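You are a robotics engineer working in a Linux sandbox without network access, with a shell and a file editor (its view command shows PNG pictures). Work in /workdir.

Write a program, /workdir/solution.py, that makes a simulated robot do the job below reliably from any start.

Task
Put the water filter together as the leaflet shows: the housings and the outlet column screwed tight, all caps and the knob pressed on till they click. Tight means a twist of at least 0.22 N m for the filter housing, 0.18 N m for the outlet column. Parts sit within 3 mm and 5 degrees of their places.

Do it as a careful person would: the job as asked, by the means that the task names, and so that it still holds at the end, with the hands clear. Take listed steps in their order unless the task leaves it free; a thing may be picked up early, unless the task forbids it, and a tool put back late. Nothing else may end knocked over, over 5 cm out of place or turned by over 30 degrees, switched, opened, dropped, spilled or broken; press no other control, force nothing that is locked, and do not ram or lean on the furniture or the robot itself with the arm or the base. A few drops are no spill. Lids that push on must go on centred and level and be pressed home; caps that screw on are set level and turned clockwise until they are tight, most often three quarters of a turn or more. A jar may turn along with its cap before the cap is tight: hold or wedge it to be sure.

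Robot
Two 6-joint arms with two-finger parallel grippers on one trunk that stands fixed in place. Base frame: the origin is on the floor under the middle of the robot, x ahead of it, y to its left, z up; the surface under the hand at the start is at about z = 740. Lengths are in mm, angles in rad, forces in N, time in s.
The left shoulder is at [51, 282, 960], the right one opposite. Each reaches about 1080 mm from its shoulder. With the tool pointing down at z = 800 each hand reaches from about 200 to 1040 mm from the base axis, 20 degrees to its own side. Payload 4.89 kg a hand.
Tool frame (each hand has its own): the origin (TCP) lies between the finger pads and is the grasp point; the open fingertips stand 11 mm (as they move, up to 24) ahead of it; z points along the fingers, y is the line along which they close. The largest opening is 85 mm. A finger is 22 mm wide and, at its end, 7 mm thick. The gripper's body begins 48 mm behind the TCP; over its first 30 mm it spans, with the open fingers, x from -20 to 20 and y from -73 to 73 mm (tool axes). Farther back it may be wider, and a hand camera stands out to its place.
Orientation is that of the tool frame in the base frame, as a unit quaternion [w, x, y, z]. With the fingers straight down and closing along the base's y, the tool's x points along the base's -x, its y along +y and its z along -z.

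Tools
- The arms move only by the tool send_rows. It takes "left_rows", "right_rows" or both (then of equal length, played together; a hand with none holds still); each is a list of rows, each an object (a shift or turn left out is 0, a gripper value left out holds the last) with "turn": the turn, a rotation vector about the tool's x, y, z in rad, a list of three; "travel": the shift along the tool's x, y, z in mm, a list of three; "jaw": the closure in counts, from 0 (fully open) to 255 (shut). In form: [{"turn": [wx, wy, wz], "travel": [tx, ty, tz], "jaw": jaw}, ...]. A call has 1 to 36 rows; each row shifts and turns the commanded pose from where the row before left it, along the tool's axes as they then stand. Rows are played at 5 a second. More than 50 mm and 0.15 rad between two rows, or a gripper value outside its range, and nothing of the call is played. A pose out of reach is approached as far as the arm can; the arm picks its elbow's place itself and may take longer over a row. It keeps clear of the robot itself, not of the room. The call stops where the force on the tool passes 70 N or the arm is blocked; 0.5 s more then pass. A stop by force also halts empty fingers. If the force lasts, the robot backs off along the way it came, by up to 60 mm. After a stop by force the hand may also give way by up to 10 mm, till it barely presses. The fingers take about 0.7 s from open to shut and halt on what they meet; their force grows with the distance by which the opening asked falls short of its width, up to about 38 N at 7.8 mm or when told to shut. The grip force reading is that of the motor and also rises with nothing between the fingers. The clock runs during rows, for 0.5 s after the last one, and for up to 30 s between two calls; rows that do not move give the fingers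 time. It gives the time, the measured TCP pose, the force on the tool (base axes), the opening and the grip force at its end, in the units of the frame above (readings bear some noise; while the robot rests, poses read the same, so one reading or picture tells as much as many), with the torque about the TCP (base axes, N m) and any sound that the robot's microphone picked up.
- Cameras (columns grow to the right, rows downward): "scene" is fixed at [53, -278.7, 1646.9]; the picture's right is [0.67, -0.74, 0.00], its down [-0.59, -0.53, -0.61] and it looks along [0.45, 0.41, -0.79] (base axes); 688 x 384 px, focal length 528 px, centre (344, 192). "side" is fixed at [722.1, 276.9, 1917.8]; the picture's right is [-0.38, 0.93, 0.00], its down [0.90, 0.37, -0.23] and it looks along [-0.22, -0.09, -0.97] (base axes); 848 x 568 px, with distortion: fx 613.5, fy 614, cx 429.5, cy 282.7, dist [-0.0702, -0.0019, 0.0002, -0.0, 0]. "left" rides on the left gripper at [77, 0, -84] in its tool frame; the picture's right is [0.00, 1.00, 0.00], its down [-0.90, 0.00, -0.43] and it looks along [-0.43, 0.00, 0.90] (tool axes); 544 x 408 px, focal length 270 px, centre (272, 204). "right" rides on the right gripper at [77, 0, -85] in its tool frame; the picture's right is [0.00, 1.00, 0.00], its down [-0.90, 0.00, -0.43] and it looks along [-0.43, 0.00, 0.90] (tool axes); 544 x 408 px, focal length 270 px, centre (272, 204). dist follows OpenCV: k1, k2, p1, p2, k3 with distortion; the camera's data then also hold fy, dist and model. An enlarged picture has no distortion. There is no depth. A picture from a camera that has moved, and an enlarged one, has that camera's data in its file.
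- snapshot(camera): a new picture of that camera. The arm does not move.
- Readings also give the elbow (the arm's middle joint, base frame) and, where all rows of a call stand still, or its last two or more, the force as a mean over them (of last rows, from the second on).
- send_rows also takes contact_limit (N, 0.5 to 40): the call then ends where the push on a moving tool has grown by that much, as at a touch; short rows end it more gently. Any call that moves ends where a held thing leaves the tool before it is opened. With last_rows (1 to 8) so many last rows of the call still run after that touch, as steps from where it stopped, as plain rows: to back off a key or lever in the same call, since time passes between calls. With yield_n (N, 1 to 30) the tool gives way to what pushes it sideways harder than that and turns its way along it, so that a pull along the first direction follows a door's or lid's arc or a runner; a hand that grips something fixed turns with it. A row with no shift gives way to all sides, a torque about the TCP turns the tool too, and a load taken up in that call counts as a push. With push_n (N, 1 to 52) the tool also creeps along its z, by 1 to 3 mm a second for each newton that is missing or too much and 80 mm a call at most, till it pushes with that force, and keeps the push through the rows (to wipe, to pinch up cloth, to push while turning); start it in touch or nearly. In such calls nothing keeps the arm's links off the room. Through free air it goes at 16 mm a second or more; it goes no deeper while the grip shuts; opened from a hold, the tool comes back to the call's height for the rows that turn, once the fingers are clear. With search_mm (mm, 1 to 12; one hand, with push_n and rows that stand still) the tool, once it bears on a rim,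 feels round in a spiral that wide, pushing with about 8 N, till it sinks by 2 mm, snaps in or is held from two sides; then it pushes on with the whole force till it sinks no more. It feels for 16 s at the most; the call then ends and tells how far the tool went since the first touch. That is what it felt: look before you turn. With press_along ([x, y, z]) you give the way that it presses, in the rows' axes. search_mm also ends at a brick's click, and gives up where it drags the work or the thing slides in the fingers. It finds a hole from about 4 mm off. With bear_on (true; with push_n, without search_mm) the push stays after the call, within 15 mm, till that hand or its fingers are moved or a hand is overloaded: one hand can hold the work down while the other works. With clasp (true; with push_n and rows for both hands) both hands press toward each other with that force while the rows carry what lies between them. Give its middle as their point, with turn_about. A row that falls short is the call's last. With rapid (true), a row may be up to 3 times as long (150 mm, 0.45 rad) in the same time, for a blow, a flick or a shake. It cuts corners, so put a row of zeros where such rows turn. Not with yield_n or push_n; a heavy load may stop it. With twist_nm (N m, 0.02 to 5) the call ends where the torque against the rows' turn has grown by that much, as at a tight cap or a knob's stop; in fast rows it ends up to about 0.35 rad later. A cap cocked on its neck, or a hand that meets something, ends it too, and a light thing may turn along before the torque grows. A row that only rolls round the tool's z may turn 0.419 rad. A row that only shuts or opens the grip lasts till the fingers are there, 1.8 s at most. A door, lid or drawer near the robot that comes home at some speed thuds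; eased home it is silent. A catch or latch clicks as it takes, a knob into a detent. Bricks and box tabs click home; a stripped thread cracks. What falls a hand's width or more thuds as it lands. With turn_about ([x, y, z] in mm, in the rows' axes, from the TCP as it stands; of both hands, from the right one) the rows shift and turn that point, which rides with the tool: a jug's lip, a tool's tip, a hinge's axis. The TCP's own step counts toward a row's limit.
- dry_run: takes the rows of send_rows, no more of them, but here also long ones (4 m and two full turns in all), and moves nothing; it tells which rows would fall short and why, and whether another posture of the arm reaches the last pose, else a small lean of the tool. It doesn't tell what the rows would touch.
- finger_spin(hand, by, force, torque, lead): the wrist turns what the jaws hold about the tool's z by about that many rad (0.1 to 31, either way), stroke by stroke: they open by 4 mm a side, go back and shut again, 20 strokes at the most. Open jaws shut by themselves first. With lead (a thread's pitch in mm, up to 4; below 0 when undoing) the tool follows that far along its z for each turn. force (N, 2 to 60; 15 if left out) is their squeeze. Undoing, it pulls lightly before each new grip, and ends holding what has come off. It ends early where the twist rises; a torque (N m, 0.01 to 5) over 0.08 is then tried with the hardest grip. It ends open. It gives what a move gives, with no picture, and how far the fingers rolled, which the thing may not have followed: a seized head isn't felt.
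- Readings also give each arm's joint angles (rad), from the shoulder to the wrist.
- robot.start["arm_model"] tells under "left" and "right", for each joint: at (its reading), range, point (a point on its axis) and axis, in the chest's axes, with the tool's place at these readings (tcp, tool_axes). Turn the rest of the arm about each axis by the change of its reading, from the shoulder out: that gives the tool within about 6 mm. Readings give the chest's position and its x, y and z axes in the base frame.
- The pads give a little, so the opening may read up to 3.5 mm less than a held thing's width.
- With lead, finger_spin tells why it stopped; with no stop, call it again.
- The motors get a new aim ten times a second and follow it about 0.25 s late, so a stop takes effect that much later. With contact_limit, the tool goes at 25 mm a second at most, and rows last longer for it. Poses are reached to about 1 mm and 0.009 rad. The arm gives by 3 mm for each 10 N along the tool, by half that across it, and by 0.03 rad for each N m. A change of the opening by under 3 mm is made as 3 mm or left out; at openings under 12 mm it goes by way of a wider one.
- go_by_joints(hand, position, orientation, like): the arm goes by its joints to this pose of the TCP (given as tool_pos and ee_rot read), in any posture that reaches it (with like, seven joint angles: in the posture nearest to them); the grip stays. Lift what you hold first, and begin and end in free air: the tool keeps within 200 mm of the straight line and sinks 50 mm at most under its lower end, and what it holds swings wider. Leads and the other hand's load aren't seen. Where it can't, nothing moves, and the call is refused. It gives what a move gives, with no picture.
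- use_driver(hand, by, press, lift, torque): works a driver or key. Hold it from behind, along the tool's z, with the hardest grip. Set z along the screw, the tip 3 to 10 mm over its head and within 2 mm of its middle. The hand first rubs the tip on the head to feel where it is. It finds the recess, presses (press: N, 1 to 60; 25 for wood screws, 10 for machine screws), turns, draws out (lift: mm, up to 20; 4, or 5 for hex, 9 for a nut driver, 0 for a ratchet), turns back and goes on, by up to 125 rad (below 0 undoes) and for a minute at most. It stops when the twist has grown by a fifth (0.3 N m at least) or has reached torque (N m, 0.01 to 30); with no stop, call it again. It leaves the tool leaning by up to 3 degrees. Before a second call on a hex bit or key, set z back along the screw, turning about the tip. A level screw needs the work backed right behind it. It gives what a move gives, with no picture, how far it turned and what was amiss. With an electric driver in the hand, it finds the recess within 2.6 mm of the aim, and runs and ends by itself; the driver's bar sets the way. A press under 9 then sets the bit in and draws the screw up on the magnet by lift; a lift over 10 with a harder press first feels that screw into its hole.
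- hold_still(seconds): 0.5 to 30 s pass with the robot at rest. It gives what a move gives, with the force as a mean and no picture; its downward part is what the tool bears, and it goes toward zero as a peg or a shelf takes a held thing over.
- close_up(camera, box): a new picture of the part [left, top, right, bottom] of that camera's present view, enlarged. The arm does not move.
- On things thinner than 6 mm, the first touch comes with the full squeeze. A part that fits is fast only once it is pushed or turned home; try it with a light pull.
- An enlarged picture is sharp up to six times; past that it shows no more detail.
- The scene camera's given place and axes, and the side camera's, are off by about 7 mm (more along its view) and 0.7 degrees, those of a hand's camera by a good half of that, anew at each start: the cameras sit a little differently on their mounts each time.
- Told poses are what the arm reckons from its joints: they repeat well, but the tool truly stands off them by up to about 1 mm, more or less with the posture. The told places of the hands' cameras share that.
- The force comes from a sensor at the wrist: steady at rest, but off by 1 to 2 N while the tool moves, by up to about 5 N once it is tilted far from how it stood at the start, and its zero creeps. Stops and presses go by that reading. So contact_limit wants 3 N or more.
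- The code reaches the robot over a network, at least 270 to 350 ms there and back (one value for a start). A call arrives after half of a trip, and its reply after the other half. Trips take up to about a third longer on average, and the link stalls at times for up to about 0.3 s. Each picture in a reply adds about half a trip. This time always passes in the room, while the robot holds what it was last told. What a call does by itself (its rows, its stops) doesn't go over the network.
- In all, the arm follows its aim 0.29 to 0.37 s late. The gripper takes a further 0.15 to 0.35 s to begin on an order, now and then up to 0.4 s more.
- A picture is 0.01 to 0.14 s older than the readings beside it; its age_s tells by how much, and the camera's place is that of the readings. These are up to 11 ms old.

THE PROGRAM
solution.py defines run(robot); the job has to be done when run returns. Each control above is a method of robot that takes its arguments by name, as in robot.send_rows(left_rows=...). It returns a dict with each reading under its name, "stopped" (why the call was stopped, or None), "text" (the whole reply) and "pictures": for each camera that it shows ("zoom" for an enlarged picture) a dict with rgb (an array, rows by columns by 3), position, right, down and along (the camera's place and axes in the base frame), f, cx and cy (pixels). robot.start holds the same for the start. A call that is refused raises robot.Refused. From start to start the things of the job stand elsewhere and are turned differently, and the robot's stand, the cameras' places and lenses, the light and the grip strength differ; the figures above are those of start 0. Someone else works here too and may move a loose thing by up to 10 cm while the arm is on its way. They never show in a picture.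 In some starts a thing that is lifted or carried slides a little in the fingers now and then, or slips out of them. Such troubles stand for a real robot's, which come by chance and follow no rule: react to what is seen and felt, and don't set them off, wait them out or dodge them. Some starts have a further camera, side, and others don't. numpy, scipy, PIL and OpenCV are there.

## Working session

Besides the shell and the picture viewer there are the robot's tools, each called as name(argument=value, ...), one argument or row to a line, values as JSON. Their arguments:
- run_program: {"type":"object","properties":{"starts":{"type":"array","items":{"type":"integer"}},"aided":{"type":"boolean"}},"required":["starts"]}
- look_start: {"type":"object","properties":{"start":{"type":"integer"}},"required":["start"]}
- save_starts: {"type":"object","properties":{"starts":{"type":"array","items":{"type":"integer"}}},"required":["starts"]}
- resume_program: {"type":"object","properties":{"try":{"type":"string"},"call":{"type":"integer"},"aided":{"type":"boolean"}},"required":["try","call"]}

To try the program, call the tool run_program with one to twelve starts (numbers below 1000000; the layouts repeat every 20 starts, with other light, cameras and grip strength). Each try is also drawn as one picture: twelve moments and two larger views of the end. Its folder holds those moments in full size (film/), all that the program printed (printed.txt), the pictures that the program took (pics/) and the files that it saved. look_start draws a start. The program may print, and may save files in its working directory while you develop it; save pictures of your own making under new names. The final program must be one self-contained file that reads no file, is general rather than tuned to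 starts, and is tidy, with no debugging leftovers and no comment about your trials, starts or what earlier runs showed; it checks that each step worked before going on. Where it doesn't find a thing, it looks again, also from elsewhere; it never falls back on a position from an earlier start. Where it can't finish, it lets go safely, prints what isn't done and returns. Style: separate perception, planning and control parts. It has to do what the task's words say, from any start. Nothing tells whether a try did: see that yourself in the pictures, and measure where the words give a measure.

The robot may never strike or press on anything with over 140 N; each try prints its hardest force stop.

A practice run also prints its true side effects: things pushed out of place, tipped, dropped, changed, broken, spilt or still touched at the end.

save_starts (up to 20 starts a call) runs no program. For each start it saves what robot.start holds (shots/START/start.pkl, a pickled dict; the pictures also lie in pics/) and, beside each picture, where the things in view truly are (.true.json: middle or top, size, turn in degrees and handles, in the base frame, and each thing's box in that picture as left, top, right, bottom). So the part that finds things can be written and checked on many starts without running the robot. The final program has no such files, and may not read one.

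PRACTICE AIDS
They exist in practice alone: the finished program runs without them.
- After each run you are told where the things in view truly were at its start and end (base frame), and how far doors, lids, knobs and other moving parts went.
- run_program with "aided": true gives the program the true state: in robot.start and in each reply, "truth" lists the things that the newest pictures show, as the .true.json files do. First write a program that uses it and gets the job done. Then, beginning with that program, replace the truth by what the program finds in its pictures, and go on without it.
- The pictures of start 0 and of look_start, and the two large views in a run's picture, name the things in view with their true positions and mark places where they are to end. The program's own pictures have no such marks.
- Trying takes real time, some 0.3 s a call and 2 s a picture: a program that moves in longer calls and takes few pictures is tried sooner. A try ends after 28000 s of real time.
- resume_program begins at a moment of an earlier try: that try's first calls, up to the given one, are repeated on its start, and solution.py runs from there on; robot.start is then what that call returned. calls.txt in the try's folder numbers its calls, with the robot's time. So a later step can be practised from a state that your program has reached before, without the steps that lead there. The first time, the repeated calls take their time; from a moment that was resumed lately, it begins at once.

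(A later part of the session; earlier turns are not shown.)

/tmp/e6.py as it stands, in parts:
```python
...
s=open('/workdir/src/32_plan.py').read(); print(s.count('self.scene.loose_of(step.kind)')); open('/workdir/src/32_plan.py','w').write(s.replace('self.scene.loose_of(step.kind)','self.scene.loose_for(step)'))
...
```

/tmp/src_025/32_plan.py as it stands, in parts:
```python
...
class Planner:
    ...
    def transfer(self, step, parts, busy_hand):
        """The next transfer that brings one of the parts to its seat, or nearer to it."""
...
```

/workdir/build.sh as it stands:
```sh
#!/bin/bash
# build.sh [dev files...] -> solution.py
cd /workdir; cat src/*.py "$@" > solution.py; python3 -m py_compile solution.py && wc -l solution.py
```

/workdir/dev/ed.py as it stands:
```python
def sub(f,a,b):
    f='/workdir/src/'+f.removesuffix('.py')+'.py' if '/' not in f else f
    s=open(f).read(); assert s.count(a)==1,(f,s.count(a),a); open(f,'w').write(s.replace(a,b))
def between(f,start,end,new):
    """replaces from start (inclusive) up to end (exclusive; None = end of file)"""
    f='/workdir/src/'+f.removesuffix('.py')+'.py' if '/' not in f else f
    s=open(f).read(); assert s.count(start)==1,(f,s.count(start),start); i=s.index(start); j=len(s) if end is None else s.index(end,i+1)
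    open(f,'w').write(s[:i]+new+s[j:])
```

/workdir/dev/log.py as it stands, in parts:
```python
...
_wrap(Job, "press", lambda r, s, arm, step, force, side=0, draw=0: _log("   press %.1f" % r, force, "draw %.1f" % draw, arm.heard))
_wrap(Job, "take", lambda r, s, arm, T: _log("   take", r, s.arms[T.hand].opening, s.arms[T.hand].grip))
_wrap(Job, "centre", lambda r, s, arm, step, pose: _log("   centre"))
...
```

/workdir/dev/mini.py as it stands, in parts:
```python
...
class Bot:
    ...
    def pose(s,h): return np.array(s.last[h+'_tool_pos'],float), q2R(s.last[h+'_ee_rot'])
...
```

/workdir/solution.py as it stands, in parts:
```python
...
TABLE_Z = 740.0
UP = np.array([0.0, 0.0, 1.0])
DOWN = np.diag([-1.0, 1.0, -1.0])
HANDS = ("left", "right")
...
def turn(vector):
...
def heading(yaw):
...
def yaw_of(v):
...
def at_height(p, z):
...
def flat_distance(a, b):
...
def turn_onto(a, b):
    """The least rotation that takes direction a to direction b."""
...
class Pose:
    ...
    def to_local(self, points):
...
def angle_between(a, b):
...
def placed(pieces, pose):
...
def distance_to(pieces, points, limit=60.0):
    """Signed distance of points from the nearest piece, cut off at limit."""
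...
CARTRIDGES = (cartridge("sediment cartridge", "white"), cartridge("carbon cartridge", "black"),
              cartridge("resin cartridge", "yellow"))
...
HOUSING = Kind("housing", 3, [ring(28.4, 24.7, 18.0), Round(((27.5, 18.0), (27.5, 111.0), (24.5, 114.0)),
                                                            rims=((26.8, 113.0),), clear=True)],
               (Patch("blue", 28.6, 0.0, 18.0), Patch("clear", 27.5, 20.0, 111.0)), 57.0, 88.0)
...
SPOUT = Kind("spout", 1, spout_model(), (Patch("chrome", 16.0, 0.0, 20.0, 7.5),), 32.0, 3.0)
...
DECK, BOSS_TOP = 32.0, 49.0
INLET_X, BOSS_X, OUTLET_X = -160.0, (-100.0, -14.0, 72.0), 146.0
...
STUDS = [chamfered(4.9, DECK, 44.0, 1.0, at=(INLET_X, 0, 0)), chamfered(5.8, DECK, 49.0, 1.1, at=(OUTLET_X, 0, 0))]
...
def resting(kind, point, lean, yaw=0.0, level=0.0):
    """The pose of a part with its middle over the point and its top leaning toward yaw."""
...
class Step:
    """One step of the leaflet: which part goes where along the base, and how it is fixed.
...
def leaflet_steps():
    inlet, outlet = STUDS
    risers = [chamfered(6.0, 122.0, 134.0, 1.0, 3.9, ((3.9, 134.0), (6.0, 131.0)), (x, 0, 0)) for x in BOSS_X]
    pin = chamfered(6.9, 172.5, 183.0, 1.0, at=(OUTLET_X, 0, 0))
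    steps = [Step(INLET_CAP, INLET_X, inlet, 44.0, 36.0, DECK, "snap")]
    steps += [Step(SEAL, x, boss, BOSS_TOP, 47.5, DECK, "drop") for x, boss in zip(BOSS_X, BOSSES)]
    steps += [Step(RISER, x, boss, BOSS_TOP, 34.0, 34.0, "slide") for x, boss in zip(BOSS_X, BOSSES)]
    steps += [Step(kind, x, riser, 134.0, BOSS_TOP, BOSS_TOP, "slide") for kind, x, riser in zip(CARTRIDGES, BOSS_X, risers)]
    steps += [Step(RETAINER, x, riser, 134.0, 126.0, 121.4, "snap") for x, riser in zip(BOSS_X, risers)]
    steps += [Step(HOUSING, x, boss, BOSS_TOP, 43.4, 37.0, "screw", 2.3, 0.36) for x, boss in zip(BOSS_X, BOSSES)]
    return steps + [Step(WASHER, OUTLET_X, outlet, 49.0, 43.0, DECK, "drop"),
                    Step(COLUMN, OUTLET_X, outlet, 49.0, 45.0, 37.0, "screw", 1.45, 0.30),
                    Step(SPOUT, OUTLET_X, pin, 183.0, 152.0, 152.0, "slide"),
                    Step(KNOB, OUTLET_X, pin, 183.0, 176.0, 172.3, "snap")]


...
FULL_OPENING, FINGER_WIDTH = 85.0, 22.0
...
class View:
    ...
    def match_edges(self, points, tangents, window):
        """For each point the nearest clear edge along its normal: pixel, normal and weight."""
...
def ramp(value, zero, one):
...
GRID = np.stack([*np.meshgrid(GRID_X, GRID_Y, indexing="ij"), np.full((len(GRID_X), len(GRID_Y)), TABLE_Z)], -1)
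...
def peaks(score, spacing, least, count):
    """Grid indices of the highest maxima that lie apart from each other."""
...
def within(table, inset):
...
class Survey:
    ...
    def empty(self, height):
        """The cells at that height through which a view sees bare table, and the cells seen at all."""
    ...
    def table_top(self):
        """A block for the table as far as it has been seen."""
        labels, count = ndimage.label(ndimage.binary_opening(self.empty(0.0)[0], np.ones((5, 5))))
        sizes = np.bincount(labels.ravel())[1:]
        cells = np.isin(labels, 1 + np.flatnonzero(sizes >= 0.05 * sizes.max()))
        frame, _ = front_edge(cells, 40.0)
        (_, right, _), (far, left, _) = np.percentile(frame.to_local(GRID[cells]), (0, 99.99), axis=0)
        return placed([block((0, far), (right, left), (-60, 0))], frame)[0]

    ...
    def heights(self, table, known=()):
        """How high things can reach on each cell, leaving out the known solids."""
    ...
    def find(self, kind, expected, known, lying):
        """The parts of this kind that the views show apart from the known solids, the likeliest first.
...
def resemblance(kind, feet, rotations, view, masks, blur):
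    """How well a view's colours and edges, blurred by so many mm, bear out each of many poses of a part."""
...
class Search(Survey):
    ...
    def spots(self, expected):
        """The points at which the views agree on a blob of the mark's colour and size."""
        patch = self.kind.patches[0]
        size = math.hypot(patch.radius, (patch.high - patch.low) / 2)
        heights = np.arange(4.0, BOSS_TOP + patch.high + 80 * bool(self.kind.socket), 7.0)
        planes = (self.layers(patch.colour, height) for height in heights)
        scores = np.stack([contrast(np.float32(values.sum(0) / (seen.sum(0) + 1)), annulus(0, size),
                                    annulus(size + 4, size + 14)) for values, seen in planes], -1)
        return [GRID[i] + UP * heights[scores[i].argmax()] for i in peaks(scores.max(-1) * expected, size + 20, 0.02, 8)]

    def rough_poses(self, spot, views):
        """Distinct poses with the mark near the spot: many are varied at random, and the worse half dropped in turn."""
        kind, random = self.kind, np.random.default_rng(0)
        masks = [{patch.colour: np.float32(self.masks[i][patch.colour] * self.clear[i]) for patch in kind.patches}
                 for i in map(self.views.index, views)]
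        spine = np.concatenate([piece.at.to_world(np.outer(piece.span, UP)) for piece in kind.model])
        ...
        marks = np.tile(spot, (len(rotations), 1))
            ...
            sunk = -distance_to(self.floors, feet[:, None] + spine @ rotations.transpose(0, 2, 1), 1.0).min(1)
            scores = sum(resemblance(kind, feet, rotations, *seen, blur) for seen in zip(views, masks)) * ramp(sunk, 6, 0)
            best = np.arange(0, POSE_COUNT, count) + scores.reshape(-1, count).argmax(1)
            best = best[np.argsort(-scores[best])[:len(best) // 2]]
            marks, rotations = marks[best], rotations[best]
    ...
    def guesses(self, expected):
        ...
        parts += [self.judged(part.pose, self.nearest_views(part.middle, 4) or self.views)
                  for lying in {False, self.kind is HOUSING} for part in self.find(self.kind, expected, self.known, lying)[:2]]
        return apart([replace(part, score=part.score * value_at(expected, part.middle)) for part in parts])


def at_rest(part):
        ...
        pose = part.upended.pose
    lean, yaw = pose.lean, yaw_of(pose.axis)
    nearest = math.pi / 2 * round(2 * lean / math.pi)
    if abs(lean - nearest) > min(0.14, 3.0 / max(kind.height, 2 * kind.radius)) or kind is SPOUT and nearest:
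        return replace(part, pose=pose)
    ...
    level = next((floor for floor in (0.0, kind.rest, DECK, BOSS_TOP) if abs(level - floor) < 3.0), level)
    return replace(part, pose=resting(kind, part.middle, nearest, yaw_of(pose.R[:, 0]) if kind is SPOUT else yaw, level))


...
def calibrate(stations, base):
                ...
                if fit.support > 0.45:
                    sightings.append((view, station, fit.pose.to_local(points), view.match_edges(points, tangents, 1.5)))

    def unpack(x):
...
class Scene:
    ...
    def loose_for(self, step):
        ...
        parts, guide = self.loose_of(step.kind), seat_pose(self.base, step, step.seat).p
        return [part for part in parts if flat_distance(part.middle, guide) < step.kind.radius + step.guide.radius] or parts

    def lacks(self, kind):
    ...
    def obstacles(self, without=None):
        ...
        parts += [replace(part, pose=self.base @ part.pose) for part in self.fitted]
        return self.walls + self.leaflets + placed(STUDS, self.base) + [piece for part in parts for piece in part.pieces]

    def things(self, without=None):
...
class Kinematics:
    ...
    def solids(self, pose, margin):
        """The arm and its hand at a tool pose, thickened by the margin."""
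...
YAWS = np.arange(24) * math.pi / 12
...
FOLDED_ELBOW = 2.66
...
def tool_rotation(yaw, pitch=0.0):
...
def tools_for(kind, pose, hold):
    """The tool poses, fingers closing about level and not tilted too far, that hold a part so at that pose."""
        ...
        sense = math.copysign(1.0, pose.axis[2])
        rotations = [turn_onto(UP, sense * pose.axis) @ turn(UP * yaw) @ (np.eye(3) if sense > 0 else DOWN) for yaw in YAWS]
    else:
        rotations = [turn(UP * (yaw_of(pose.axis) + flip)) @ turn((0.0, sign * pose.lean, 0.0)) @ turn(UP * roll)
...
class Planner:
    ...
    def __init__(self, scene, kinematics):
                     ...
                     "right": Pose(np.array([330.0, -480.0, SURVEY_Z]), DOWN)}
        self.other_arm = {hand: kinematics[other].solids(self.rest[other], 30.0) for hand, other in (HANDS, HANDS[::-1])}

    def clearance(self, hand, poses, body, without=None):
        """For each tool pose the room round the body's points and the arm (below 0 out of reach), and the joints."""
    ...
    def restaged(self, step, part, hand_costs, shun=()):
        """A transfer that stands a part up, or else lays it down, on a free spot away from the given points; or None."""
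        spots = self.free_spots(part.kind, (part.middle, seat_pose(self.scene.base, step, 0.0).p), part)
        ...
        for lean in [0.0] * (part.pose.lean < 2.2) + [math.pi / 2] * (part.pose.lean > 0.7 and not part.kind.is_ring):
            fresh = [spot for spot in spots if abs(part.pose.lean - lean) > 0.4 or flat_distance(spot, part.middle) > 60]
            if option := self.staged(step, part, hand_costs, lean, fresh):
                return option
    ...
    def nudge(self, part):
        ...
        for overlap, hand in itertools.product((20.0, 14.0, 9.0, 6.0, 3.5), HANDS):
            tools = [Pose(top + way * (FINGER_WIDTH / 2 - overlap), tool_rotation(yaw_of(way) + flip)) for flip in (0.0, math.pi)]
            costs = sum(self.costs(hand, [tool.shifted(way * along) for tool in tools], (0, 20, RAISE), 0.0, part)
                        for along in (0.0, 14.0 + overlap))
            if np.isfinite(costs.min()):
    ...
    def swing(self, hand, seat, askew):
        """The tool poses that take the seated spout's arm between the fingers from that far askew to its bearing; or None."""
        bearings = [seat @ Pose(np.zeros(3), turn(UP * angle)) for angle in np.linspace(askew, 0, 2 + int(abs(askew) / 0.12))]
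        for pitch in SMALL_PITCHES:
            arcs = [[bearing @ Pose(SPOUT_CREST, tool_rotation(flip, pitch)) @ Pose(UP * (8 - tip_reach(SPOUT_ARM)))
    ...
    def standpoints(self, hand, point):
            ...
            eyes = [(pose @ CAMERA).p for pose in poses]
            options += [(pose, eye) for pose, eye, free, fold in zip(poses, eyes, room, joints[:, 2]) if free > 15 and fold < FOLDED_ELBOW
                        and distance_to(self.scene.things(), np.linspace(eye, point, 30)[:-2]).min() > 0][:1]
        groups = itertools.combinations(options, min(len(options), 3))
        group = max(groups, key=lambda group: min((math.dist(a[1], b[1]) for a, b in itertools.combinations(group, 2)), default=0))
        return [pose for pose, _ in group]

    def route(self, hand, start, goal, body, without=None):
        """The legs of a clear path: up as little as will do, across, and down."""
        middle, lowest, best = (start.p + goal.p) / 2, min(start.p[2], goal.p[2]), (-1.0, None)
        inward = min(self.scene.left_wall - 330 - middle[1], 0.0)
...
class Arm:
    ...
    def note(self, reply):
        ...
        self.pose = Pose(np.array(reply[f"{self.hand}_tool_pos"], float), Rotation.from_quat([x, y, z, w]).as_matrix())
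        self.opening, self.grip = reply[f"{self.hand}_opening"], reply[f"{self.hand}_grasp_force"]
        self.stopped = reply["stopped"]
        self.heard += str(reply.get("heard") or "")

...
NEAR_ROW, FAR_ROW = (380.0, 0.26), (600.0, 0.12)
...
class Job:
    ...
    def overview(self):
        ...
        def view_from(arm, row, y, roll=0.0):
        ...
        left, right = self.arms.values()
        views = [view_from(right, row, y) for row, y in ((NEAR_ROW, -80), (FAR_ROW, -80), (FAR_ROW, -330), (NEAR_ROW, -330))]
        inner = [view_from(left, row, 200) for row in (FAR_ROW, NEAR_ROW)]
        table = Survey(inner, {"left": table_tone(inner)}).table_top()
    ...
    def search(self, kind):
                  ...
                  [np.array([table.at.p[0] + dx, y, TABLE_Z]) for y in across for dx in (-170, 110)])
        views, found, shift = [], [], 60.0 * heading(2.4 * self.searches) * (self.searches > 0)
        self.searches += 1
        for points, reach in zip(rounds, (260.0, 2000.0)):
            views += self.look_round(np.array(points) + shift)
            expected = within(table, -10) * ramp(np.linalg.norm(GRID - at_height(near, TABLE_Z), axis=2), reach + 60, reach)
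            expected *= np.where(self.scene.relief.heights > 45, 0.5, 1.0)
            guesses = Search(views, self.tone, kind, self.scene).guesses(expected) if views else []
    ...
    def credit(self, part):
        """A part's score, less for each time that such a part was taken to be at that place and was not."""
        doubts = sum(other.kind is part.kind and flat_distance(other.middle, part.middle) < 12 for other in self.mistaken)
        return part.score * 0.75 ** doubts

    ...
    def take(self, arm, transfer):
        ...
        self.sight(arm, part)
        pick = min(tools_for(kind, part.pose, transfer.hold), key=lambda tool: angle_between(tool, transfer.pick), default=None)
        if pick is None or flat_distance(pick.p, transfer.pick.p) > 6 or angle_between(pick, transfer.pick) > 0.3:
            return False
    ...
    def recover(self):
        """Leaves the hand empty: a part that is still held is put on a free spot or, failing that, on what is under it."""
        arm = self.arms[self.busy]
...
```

```bash
cd /workdir && cat > /tmp/tidy.py <<'EOF'
exec(open('/workdir/dev/ed.py').read())
sub('12_kit', '''    steps += [Step(kind, x, riser, 134.0, BOSS_TOP, BOSS_TOP, "slide") for kind, x, riser in zip(CARTRIDGES, BOSS_X, risers)]
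''', '''    steps += [Step(kind, x, riser, 134.0, BOSS_TOP, BOSS_TOP, "slide")
              for kind, x, riser in zip(CARTRIDGES, BOSS_X, risers)]
''')
sub('24_survey', '''        labels, count = ndimage.label(ndimage.binary_opening(self.empty(0.0)[0], np.ones((5, 5))))''',
 '''        labels, _ = ndimage.label(ndimage.binary_opening(self.empty(0.0)[0], np.ones((5, 5))))''')
sub('25_stray', '''        return [GRID[i] + UP * heights[scores[i].argmax()] for i in peaks(scores.max(-1) * expected, size + 20, 0.02, 8)]
''', '''        cells = peaks(scores.max(-1) * expected, size + 20, 0.02, 8)
        return [GRID[cell] + UP * heights[scores[cell].argmax()] for cell in cells]
''')
sub('25_stray', '''            scores = sum(resemblance(kind, feet, rotations, *seen, blur) for seen in zip(views, masks)) * ramp(sunk, 6, 0)
''', '''            scores = sum(resemblance(kind, feet, rotations, *seen, blur) for seen in zip(views, masks))
            scores = scores * ramp(sunk, 6, 0)
''')
sub('25_stray', '''                  for lying in {False, self.kind is HOUSING} for part in self.find(self.kind, expected, self.known, lying)[:2]]
''', '''                  for lying in {False, self.kind is HOUSING}
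                  for part in self.find(self.kind, expected, self.known, lying)[:2]]
''')
sub('25_stray', '''    return replace(part, pose=resting(kind, part.middle, nearest, yaw_of(pose.R[:, 0]) if kind is SPOUT else yaw, level))
''', '''    bearing = yaw_of(pose.R[:, 0] if kind is SPOUT else pose.axis)
    return replace(part, pose=resting(kind, part.middle, nearest, bearing, level))
''')
sub('25_stray', '''    lean, yaw = pose.lean, yaw_of(pose.axis)
    nearest = math.pi / 2 * round(2 * lean / math.pi)
    if abs(lean - nearest) > min(''', '''    nearest = math.pi / 2 * round(2 * pose.lean / math.pi)
    if abs(pose.lean - nearest) > min(''')
sub('26_measure', '''                    sightings.append((view, station, fit.pose.to_local(points), view.match_edges(points, tangents, 1.5)))
''', '''                    matches = view.match_edges(points, tangents, 1.5)
                    sightings.append((view, station, fit.pose.to_local(points), matches))
''')
sub('28_scene', '''        return [part for part in parts if flat_distance(part.middle, guide) < step.kind.radius + step.guide.radius] or parts
''', '''        reach = step.kind.radius + step.guide.radius
        return [part for part in parts if flat_distance(part.middle, guide) < reach] or parts
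''')
sub('28_scene', '''        return self.walls + self.leaflets + placed(STUDS, self.base) + [piece for part in parts for piece in part.pieces]
''', '''        pieces = [piece for part in parts for piece in part.pieces]
        return self.walls + self.leaflets + placed(STUDS, self.base) + pieces
''')
sub('32_plan', '''        rotations = [turn_onto(UP, sense * pose.axis) @ turn(UP * yaw) @ (np.eye(3) if sense > 0 else DOWN) for yaw in YAWS]
''', '''        end_up = np.eye(3) if sense > 0 else DOWN
        rotations = [turn_onto(UP, sense * pose.axis) @ turn(UP * yaw) @ end_up for yaw in YAWS]
''')
sub('32_plan', '''        self.other_arm = {hand: kinematics[other].solids(self.rest[other], 30.0) for hand, other in (HANDS, HANDS[::-1])}
''', '''        self.other_arm = {hand: kinematics[other].solids(self.rest[other], 30.0)
                          for hand, other in (HANDS, HANDS[::-1])}
''')
sub('32_plan', '''"""A transfer that stands a part up, or else lays it down, on a free spot away from the given points; or None."""''',
 '''"""A transfer that stands a part up, or else lays it down, on a free spot away from the points; or None."""''')
sub('32_plan', '''            fresh = [spot for spot in spots if abs(part.pose.lean - lean) > 0.4 or flat_distance(spot, part.middle) > 60]
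''', '''            turns_it = abs(part.pose.lean - lean) > 0.4
            fresh = [spot for spot in spots if turns_it or flat_distance(spot, part.middle) > 60]
''')
sub('32_plan', '''            tools = [Pose(top + way * (FINGER_WIDTH / 2 - overlap), tool_rotation(yaw_of(way) + flip)) for flip in (0.0, math.pi)]
''', '''            tools = [Pose(top + way * (FINGER_WIDTH / 2 - overlap), tool_rotation(yaw_of(way) + flip))
                     for flip in (0.0, math.pi)]
''')
sub('32_plan', '''        """The tool poses that take the seated spout's arm between the fingers from that far askew to its bearing; or None."""
        bearings = [seat @ Pose(np.zeros(3), turn(UP * angle)) for angle in np.linspace(askew, 0, 2 + int(abs(askew) / 0.12))]
''', '''        """The tool poses that swing the seated spout's arm from that far askew to its bearing; or None."""
        angles = np.linspace(askew, 0, 2 + int(abs(askew) / 0.12))
        bearings = [seat @ Pose(np.zeros(3), turn(UP * angle)) for angle in angles]
''')
sub('32_plan', '''            options += [(pose, eye) for pose, eye, free, fold in zip(poses, eyes, room, joints[:, 2]) if free > 15 and fold < FOLDED_ELBOW
                        and distance_to(self.scene.things(), np.linspace(eye, point, 30)[:-2]).min() > 0][:1]
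        groups = itertools.combinations(options, min(len(options), 3))
        group = max(groups, key=lambda group: min((math.dist(a[1], b[1]) for a, b in itertools.combinations(group, 2)), default=0))
        return [pose for pose, _ in group]
''', '''            options += [(pose, eye) for pose, eye, free, fold in zip(poses, eyes, room, joints[:, 2])
                        if free > 15 and fold < FOLDED_ELBOW
                        and distance_to(self.scene.things(), np.linspace(eye, point, 30)[:-2]).min() > 0][:1]

        def spread(group):
            return min((math.dist(a[1], b[1]) for a, b in itertools.combinations(group, 2)), default=0)

        return [pose for pose, _ in max(itertools.combinations(options, min(len(options), 3)), key=spread)]
''')
sub('40_control', '''        self.opening, self.grip = reply[f"{self.hand}_opening"], reply[f"{self.hand}_grasp_force"]
        self.stopped = reply["stopped"]
''', '''        self.opening, self.stopped = reply[f"{self.hand}_opening"], reply["stopped"]
''')
sub('50_job', '''        views = [view_from(right, row, y) for row, y in ((NEAR_ROW, -80), (FAR_ROW, -80), (FAR_ROW, -330), (NEAR_ROW, -330))]
''', '''        stops = (NEAR_ROW, -80), (FAR_ROW, -80), (FAR_ROW, -330), (NEAR_ROW, -330)
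        views = [view_from(right, row, y) for row, y in stops]
''')
sub('50_job', '''        views, found, shift = [], [], 60.0 * heading(2.4 * self.searches) * (self.searches > 0)
''', '''        distance = np.linalg.norm(GRID - at_height(near, TABLE_Z), axis=2)
        views, found, shift = [], [], 60.0 * heading(2.4 * self.searches) * (self.searches > 0)
''')
sub('50_job', '''            expected = within(table, -10) * ramp(np.linalg.norm(GRID - at_height(near, TABLE_Z), axis=2), reach + 60, reach)
''', '''            expected = within(table, -10) * ramp(distance, reach + 60, reach)
''')
sub('50_job', '''        doubts = sum(other.kind is part.kind and flat_distance(other.middle, part.middle) < 12 for other in self.mistaken)
''', '''        doubts = sum(flat_distance(other.middle, part.middle) < 12
                     for other in self.mistaken if other.kind is part.kind)
''')
sub('50_job', '''        pick = min(tools_for(kind, part.pose, transfer.hold), key=lambda tool: angle_between(tool, transfer.pick), default=None)
''', '''        tools = tools_for(kind, part.pose, transfer.hold)
        pick = min(tools, key=lambda tool: angle_between(tool, transfer.pick), default=None)
''')
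sub('50_job', '''"""Leaves the hand empty: a part that is still held is put on a free spot or, failing that, on what is under it."""''',
 '''"""Leaves the hand empty: a held part is put on a free spot or, failing that, on what is under it."""''')
sub('/workdir/dev/log.py', ', s.arms[T.hand].grip))', '))')
EOF
python3 /tmp/tidy.py && ./build.sh && awk 'length>120{print FILENAME":"FNR": "$0}' solution.py; wc -l solution.py; python3 -m pyflakes solution.py 2>&1 | head; cat dev/p1.py | head -50; diff -r src /tmp/src_038 | grep -c '^[<>]'
```

```text
2626 solution.py
2626 solution.py
python3.13: No module named pyflakes
import sys
exec(open('/workdir/dev/load.py').read())
args=sys.argv[1:]
def scene_of(st):
    runs=sorted(r for r in glob.glob('/workdir/runs/*_start*/state00.pkl') if int(r.split('start')[1].split('/')[0])%20==st)
    if not runs: return None,None
    sc,P,d=state_of(runs[-1].split('/')[-2],0); return sc,P.kinematics
ang=lambda T:'%4.0f/%3.0f'%(math.degrees(wrap(yaw_of(T.R[:,1])-math.pi/2)),math.degrees(math.asin(T.R[2,0])))
def simulate(sc,K,verbose):
    P=Planner(sc,K); hand='left'; at=dict(P.rest); line=''
    for step in leaflet_steps():
        for k in range(6):
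            t0=time.time()
            try:
                T=P.next_move(step,hand); (T.hand!=hand and (P.route(hand,at[hand],P.rest[hand],hand_skin(60)),at.update({hand:P.rest[hand]}))); hand=T.hand; t1=time.time()
                P.route(hand,at[hand],T.pick.shifted(UP*approach_rise(T.part)),hand_skin(round(T.opening)),T.part)
                sc.loose.remove(T.part)
                body=loaded_skin(T.part.kind,T.hold)
                goal=T.place.shifted(UP*(RAISE if T.staged else hover_rise(step,T.hold,P.stack_top(step))))
                legs=P.route(hand,T.pick.shifted(UP*RAISE),goal,body); at[hand]=goal.shifted(UP*30)
                if not T.staged: tt=P.touch(hand,step,T.place,1.0,1.2)
                if not T.staged and step.kind is SPOUT:
                    arc=P.swing(hand,seat_pose(sc.base,step,step.seat),0.1); P.route(hand,T.place.shifted(UP*48),arc[0].shifted(UP*48),hand_skin(46)); line+='('+ang(arc[0])+')'
            except NoWay as e:
                print('   FAIL',step.kind.name,e,[p.middle.round() for p in sc.loose if p.kind is step.kind]); break
            if verbose or T.cost>4 or time.time()-t0>8 or (T.staged and step.kind is not HOUSING): print('  ',T.part.kind.name,hand,'STAGE' if T.staged else '',T.pick.p.round(),ang(T.pick),T.opening,'->',T.place.p.round(),ang(T.place),'cost %.1f'%T.cost,'z %.0f'%max(p.p[2] for p in legs[1]),'t %.1f %.1f'%(t1-t0,time.time()-t1), '')
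            line+=hand[0].upper() if T.staged else hand[0]
            if not T.staged: break
            sc.loose.append(Part(T.part.kind,T.place@T.hold))
        sc.fitted.append(Part(step.kind,seat_pose(NOFIX,step,step.seat)))
    print('  ',line)
if __name__=='__main__':
  for st in map(int,args):
    t=time.time(); sc,K=scene_of(st); print('start',st)
    if sc: simulate(sc,K,len(args)==1); print('   t=%.0f'%(time.time()-t))
78
```

```bash
cd /workdir && cat src/10_solids.py && sed -n 1,184p src/12_kit.py && cat src/14_hand.py
```

```text
# ======================================================================================
# Geometry: solids, the kit and the hand
# ======================================================================================

def circle(radius, height, count):
    angles = np.linspace(0, 2 * math.pi, count, endpoint=False)
    return np.stack([radius * np.cos(angles), radius * np.sin(angles), np.full(count, height)], 1)


@dataclass
class Round:
    """A turned piece about its own z. Outline points are (radius, height), from the foot up.

    rims are the circles that show as edges; squash narrows a soft piece along its y; a clear piece
    hides nothing of its own part.
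    """
    outline: tuple
    bore: float = 0.0
    rims: tuple = ()
    at: Pose = field(default_factory=lambda: Pose(np.zeros(3)))
    sides: bool = True
    squash: float = 1.0
    clear: bool = False

    @property
    def radius(self):
        return max(r for r, _ in self.outline)

    @property
    def span(self):
        return self.outline[0][1], self.outline[-1][1]

    @property
    def sphere(self):
        low, high = self.span
        return UP * (low + high) / 2, math.hypot(self.radius, (high - low) / 2)

    @property
    def corners(self):
        return np.concatenate([circle(r, h, 24) for r, h in self.outline])

    def distance(self, q):
        radii, heights = zip(*self.outline)
        r = np.hypot(q[..., 0], q[..., 1] / self.squash)
        across = r - np.interp(q[..., 2], heights, radii)
        if self.bore:
            across = np.maximum(across, self.bore - r)
        along = np.maximum(heights[0] - q[..., 2], q[..., 2] - heights[-1])
        outside = np.hypot(np.maximum(across, 0), np.maximum(along, 0))
        return outside + np.minimum(np.maximum(across, along), 0)

    def edges(self, eye, step):
        """Points and tangents of the rims and of the side outlines as seen from eye."""
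        points, tangents = [np.zeros((0, 3))], [np.zeros((0, 3))]
        for r, h in self.rims:
            points.append(circle(r, h, max(10, int(2 * math.pi * r / step))))
            tangents.append(np.cross(UP, points[-1]) / r)
        away = math.hypot(eye[0], eye[1])
        for (r0, h0), (r1, h1) in zip(self.outline, self.outline[1:]):
            if not self.sides or r0 != r1 or away < 1.3 * r0 or h1 - h0 < 3:
                continue
            sight = math.hypot(away, eye[2] - (h0 + h1) / 2)
            heights = np.linspace(h0 + 0.5, h1 - 0.5, max(2, int((h1 - h0) * away / sight / step)))
            for side in (-1, 1):
                foot = r0 * heading(yaw_of(eye) + side * math.acos(r0 / away))
                points.append(foot + heights[:, None] * UP)
                tangents.append(np.tile(UP, (len(heights), 1)))
        scale = np.array([1.0, self.squash, 1.0])
        return np.concatenate(points) * scale, np.concatenate(tangents) * scale


@dataclass
class Block:
    """A box about its own origin."""
    half: np.ndarray
    at: Pose

    @property
    def sphere(self):
        return np.zeros(3), float(np.linalg.norm(self.half))

    @property
    def corners(self):
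        return self.half * list(itertools.product((-1, 1), repeat=3))

    def distance(self, q):
        out = np.abs(q) - self.half
        return np.linalg.norm(np.maximum(out, 0), axis=-1) + np.minimum(out.max(-1), 0)


def block(xs, ys, zs):
    bounds = np.array([sorted(xs), sorted(ys), sorted(zs)], float)
    return Block((bounds[:, 1] - bounds[:, 0]) / 2, Pose(bounds.mean(1)))


def rod(start, end, radius, sides=True):
    along = np.array(end, float) - start
    outline = ((radius, 0.0), (radius, float(np.linalg.norm(along))))
    return Round(outline, at=Pose(np.array(start, float), turn_onto(UP, unit(along))), sides=sides)


def placed(pieces, pose):
    return [replace(piece, at=pose @ piece.at) for piece in pieces]


def distance_to(pieces, points, limit=60.0):
    """Signed distance of points from the nearest piece, cut off at limit."""
    flat = points.reshape(-1, 3)
    nearest = np.full(len(flat), float(limit))
    low, high = flat.min(0, initial=np.inf), flat.max(0, initial=-np.inf)
    for piece in pieces:
        centre, radius = piece.sphere
        centre = piece.at.to_world(centre)
        if (np.maximum(low - centre, centre - high) > radius + limit).any():
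            continue
        offset = flat - centre
        near = np.einsum("ij,ij->i", offset, offset) < (radius + limit) ** 2
        if near.any():
            nearest[near] = np.minimum(nearest[near], piece.distance(piece.at.to_local(flat[near])))
    return nearest.reshape(points.shape[:-1])


def chamfered(radius, foot, top, chamfer, bore=0.0, rims=(), at=(0.0, 0.0, 0.0)):
    outline = ((radius, foot), (radius, top - chamfer), (radius - chamfer, top))
    return Round(outline, bore, outline + tuple(rims), Pose(np.array(at, float)))


def ring(radius, bore, height):
    outline = ((radius, 0.0), (radius, height))
    return Round(outline, bore, outline + ((bore, 0.0), (bore, height)))


SPOUT_ARM, SPOUT_CREST = 10.0, np.array([60.0, 0.0, 34.0])


def spout_model():
    path = [(16, 0, 10), (22, 0, 11.5), (57.5, 0, 33.5), (67, 0, 34.5), (81, 0, 30), (87, 0, 19), (88, 0, 12)]
    arm = [rod(a, b, SPOUT_ARM / 2, sides=math.dist(a, b) > 12) for a, b in zip(path, path[1:])]
    return [ring(16.0, 7.5, 20.0)] + arm + [rod((88, 0, 12), (88, 0, 0), 6.0, sides=False)]


@dataclass(frozen=True)
class Patch:
    """A stretch of a part that shows in one colour."""
    colour: str
    radius: float
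    low: float
    high: float
    bore: float = 0.0

    @property
    def stands_out(self):
        return self.colour != "mirror"

    @property
    def hue(self):
        return "blue" if self.colour in ("bluish", "clear") else self.colour

    @property
    def core(self):
        """Points well inside it."""
        radius, length = (self.radius + self.bore) / 2, self.high - self.low
        heights = np.linspace(self.low + 2.5, self.high - 2.5, 1 + int(length / 14))
        return np.concatenate([circle(radius, height, 4 + int(radius / 2)) for height in heights])


@dataclass(eq=False)
class Kind:
    """A kind of part, upright with its foot at the origin.

    width is what the fingers close on, aside how far from the axis they do so, and tips how far over
    the foot they end. A soft part is held with a slight squash. rest is the height of the foot in the
    kit, holder the reach and height of what it stands in there. socket is the radius of a cap's hole.
    """
    name: str
    count: int
    model: list
    patches: tuple
    width: float
    tips: float
    aside: float = 0.0
    squash: float = 0.0
    rest: float = 0.0
    holder: tuple = ()
    socket: float = 0.0

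    @property
    def radius(self):
        return self.model[0].radius

    @property
    def height(self):
        return max(piece.span[1] for piece in self.model if not piece.at.p.any())

    @property
    def mark(self):
        """The middle of its first patch."""
        return UP * (self.patches[0].low + self.patches[0].high) / 2

    @property
    def is_ring(self):
        return self.height < self.radius / 2

    def showing(self, lean):
        """The patches that show from above at that lean: of a clear part that stands, only the clear one."""
        return tuple(patch for patch in self.patches if patch.colour == "clear" and lean < 0.3) or self.patches


def cap(name, count, colour, radius, height, chamfer, socket):
    return Kind(name, count, [chamfered(radius, 0.0, height, chamfer)], (Patch(colour, radius, 0.0, height),),
                2 * radius, 4.0, socket=socket)


def cartridge(name, colour):
    body = chamfered(20.0, 0.0, 72.0, 1.0, 6.6, ((8.0, 72.0), (6.6, 70.6)))
    return Kind(name, 1, [body], (Patch(colour, 20.0, 0.0, 72.0),), 40.0, 46.0)


INLET_CAP = cap("inlet cap", 1, "green", 10.0, 18.0, 2.0, 5.5)
RETAINER = cap("retainer cap", 3, "blue", 14.5, 16.5, 1.5, 6.5)
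KNOB = cap("knob", 1, "black", 15.0, 20.0, 3.0, 7.5)
CARTRIDGES = (cartridge("sediment cartridge", "white"), cartridge("carbon cartridge", "black"),
              cartridge("resin cartridge", "yellow"))
SEAL = Kind("seal", 3, [ring(28.6, 24.2, 5.0)], (Patch("black", 28.6, 0.0, 5.0, 24.2),),
            6.4, 1.1, aside=26.2, rest=16.0, holder=(68.0, 8.0))
WASHER = Kind("outlet washer", 1, [ring(14.0, 6.4, 5.0)], (Patch("red", 14.0, 0.0, 5.0, 6.4),),
              28.0, -1.0, squash=2.3, rest=16.0, holder=(68.0, 8.0))
RISER = Kind("riser pipe", 3, [chamfered(6.0, 0.0, 100.0, 1.0, 3.9, ((3.9, 100.0), (6.0, 90.0), (6.0, 97.0)))],
             (Patch("bluish", 6.0, 90.0, 97.0), Patch("white", 6.0, 25.0, 89.0)),
             12.0, 74.0, rest=8.0, holder=(40.0, 32.0))
HOUSING = Kind("housing", 3, [ring(28.4, 24.7, 18.0), Round(((27.5, 18.0), (27.5, 111.0), (24.5, 114.0)),
                                                            rims=((26.8, 113.0),), clear=True)],
               (Patch("blue", 28.6, 0.0, 18.0), Patch("clear", 27.5, 20.0, 111.0)), 57.0, 88.0)
COLUMN = Kind("outlet column", 1, [chamfered(13.0, 0.0, 115.0, 0.6), chamfered(6.9, 115.0, 146.0, 1.0)],
              (Patch("yellow", 6.9, 115.0, 146.0), Patch("mirror", 13.0, 0.0, 105.0)), 26.5, 93.0)
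SPOUT = Kind("spout", 1, spout_model(), (Patch("chrome", 16.0, 0.0, 20.0, 7.5),), 32.0, 3.0)
KINDS = (HOUSING, *CARTRIDGES, SEAL, WASHER, COLUMN, RISER, RETAINER, INLET_CAP, KNOB, SPOUT)

# The base's own frame: the origin is on the table under its middle, x runs from IN to OUT.
DECK, BOSS_TOP = 32.0, 49.0
INLET_X, BOSS_X, OUTLET_X = -160.0, (-100.0, -14.0, 72.0), 146.0
SLAB = block((-180, 180), (-50, 50), (0, DECK))
BOSSES = [chamfered(23.9, DECK, BOSS_TOP, 1.2, 6.15, ((7.35, BOSS_TOP), (6.15, 47.8)), (x, 0, 0)) for x in BOSS_X]
STUDS = [chamfered(4.9, DECK, 44.0, 1.0, at=(INLET_X, 0, 0)), chamfered(5.8, DECK, 49.0, 1.1, at=(OUTLET_X, 0, 0))]
BASE_MODEL = BOSSES + STUDS


@dataclass(eq=False)
class Part:
    """A part at its last known pose; score tells how much it looked like its kind."""
    kind: Kind
    pose: Pose
    score: float = 1.0

    @property
    def pieces(self):
        return placed(self.kind.model, self.pose)

    @property
    def middle(self):
        return self.pose.to_world(UP * self.kind.height / 2)

    @property
    def mark(self):
        return self.pose.to_world(self.kind.mark)

    @property
    def upended(self):
        return replace(self, pose=self.pose @ Pose(UP * self.kind.height, DOWN))

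    @property
    def level(self):
        """The height of its lowest point over the table."""
        lean = self.pose.lean
        return (self.middle[2] - TABLE_Z - abs(math.cos(lean)) * self.kind.height / 2
                - math.sin(lean) * self.kind.radius)


def upright(point, height=0.0, yaw=0.0):
    return Pose(at_height(point, TABLE_Z + height), turn(UP * yaw))


def resting(kind, point, lean, yaw=0.0, level=0.0):
    """The pose of a part with its middle over the point and its top leaning toward yaw."""
    rotation = turn(UP * yaw) @ turn((0.0, lean, 0.0))
    rise = abs(math.cos(lean)) * kind.height / 2 + abs(math.sin(lean)) * kind.radius
    return Pose(at_height(point, TABLE_Z + level + rise) - rotation[:, 2] * kind.height / 2, rotation)


@dataclass(eq=False)
class Step:
    """One step of the leaflet: which part goes where along the base, and how it is fixed.

    The heights are those of the part's foot over the table: where it meets the guide that takes it,
    how far it sinks while it is held and lightly pushed, and where it ends. lead and torque belong
    to threads.
    """
    kind: Kind
    x: float
    guide: Round
    entry: float
    rest: float
    seat: float
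    fixing: str


FULL_OPENING, FINGER_WIDTH = 85.0, 22.0
LENS_F, PICTURE_SIZE = 270.5, np.array([544.0, 408.0])
CAMERA = Pose(np.array([77.0, 0.0, -84.5]), np.array([[0.0, -0.902, -0.432], [1.0, 0.0, 0.0], [0.0, -0.432, 0.902]]))


def tip_reach(opening):
    """How far the fingertips stand ahead of the TCP."""
    return float(np.interp(opening, (0, 15, 32, 45, 58, 72, 85), (24.1, 24.3, 23.2, 21.7, 19.5, 15.8, 11.0)))


def hand_model(opening):
    """The gripper in its tool frame: four blocks for the fingers, then links, body and camera."""
    half, tip = opening / 2, tip_reach(opening)
    pieces = [block((-11, 11), (side * half, side * (half + thick)), (tip - back, tip - front))
              for side in (-1, 1) for thick, back, front in ((7.5, 8, 0), (13, 38, 6))]
    pieces += [block((-14, 14), (side * half, side * (half + 34)), (tip - 58, tip - 36)) for side in (-1, 1)]
    knuckles = 64 + 0.13 * opening
    pieces += [block((-20, 20), (-knuckles, knuckles), (-90, min(tip - 58, -44))),
               block((-54, 38), (-38, 38), (-150, -85)),
               block((38, 98), (-18, 18), (-125, -80))]
    return pieces


def skin(pieces, spacing=11.0):
    """Points on the surfaces of the pieces."""
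    points = []
    for piece in pieces:
        if isinstance(piece, Block):
            axes = [np.linspace(-h, h, max(2, math.ceil(2 * h / spacing) + 1)) for h in piece.half]
            grid = np.stack(np.meshgrid(*axes), -1).reshape(-1, 3)
            local = grid[(np.abs(grid) >= piece.half - 1e-6).any(1)]
        else:
            low, high = piece.span
            heights = np.linspace(low, high, max(2, math.ceil((high - low) / spacing) + 1))
            local = np.concatenate([circle(piece.radius, h, max(8, int(7 * piece.radius / spacing))) for h in heights])
        points.append(piece.at.to_world(local))
    return np.concatenate(points)
```

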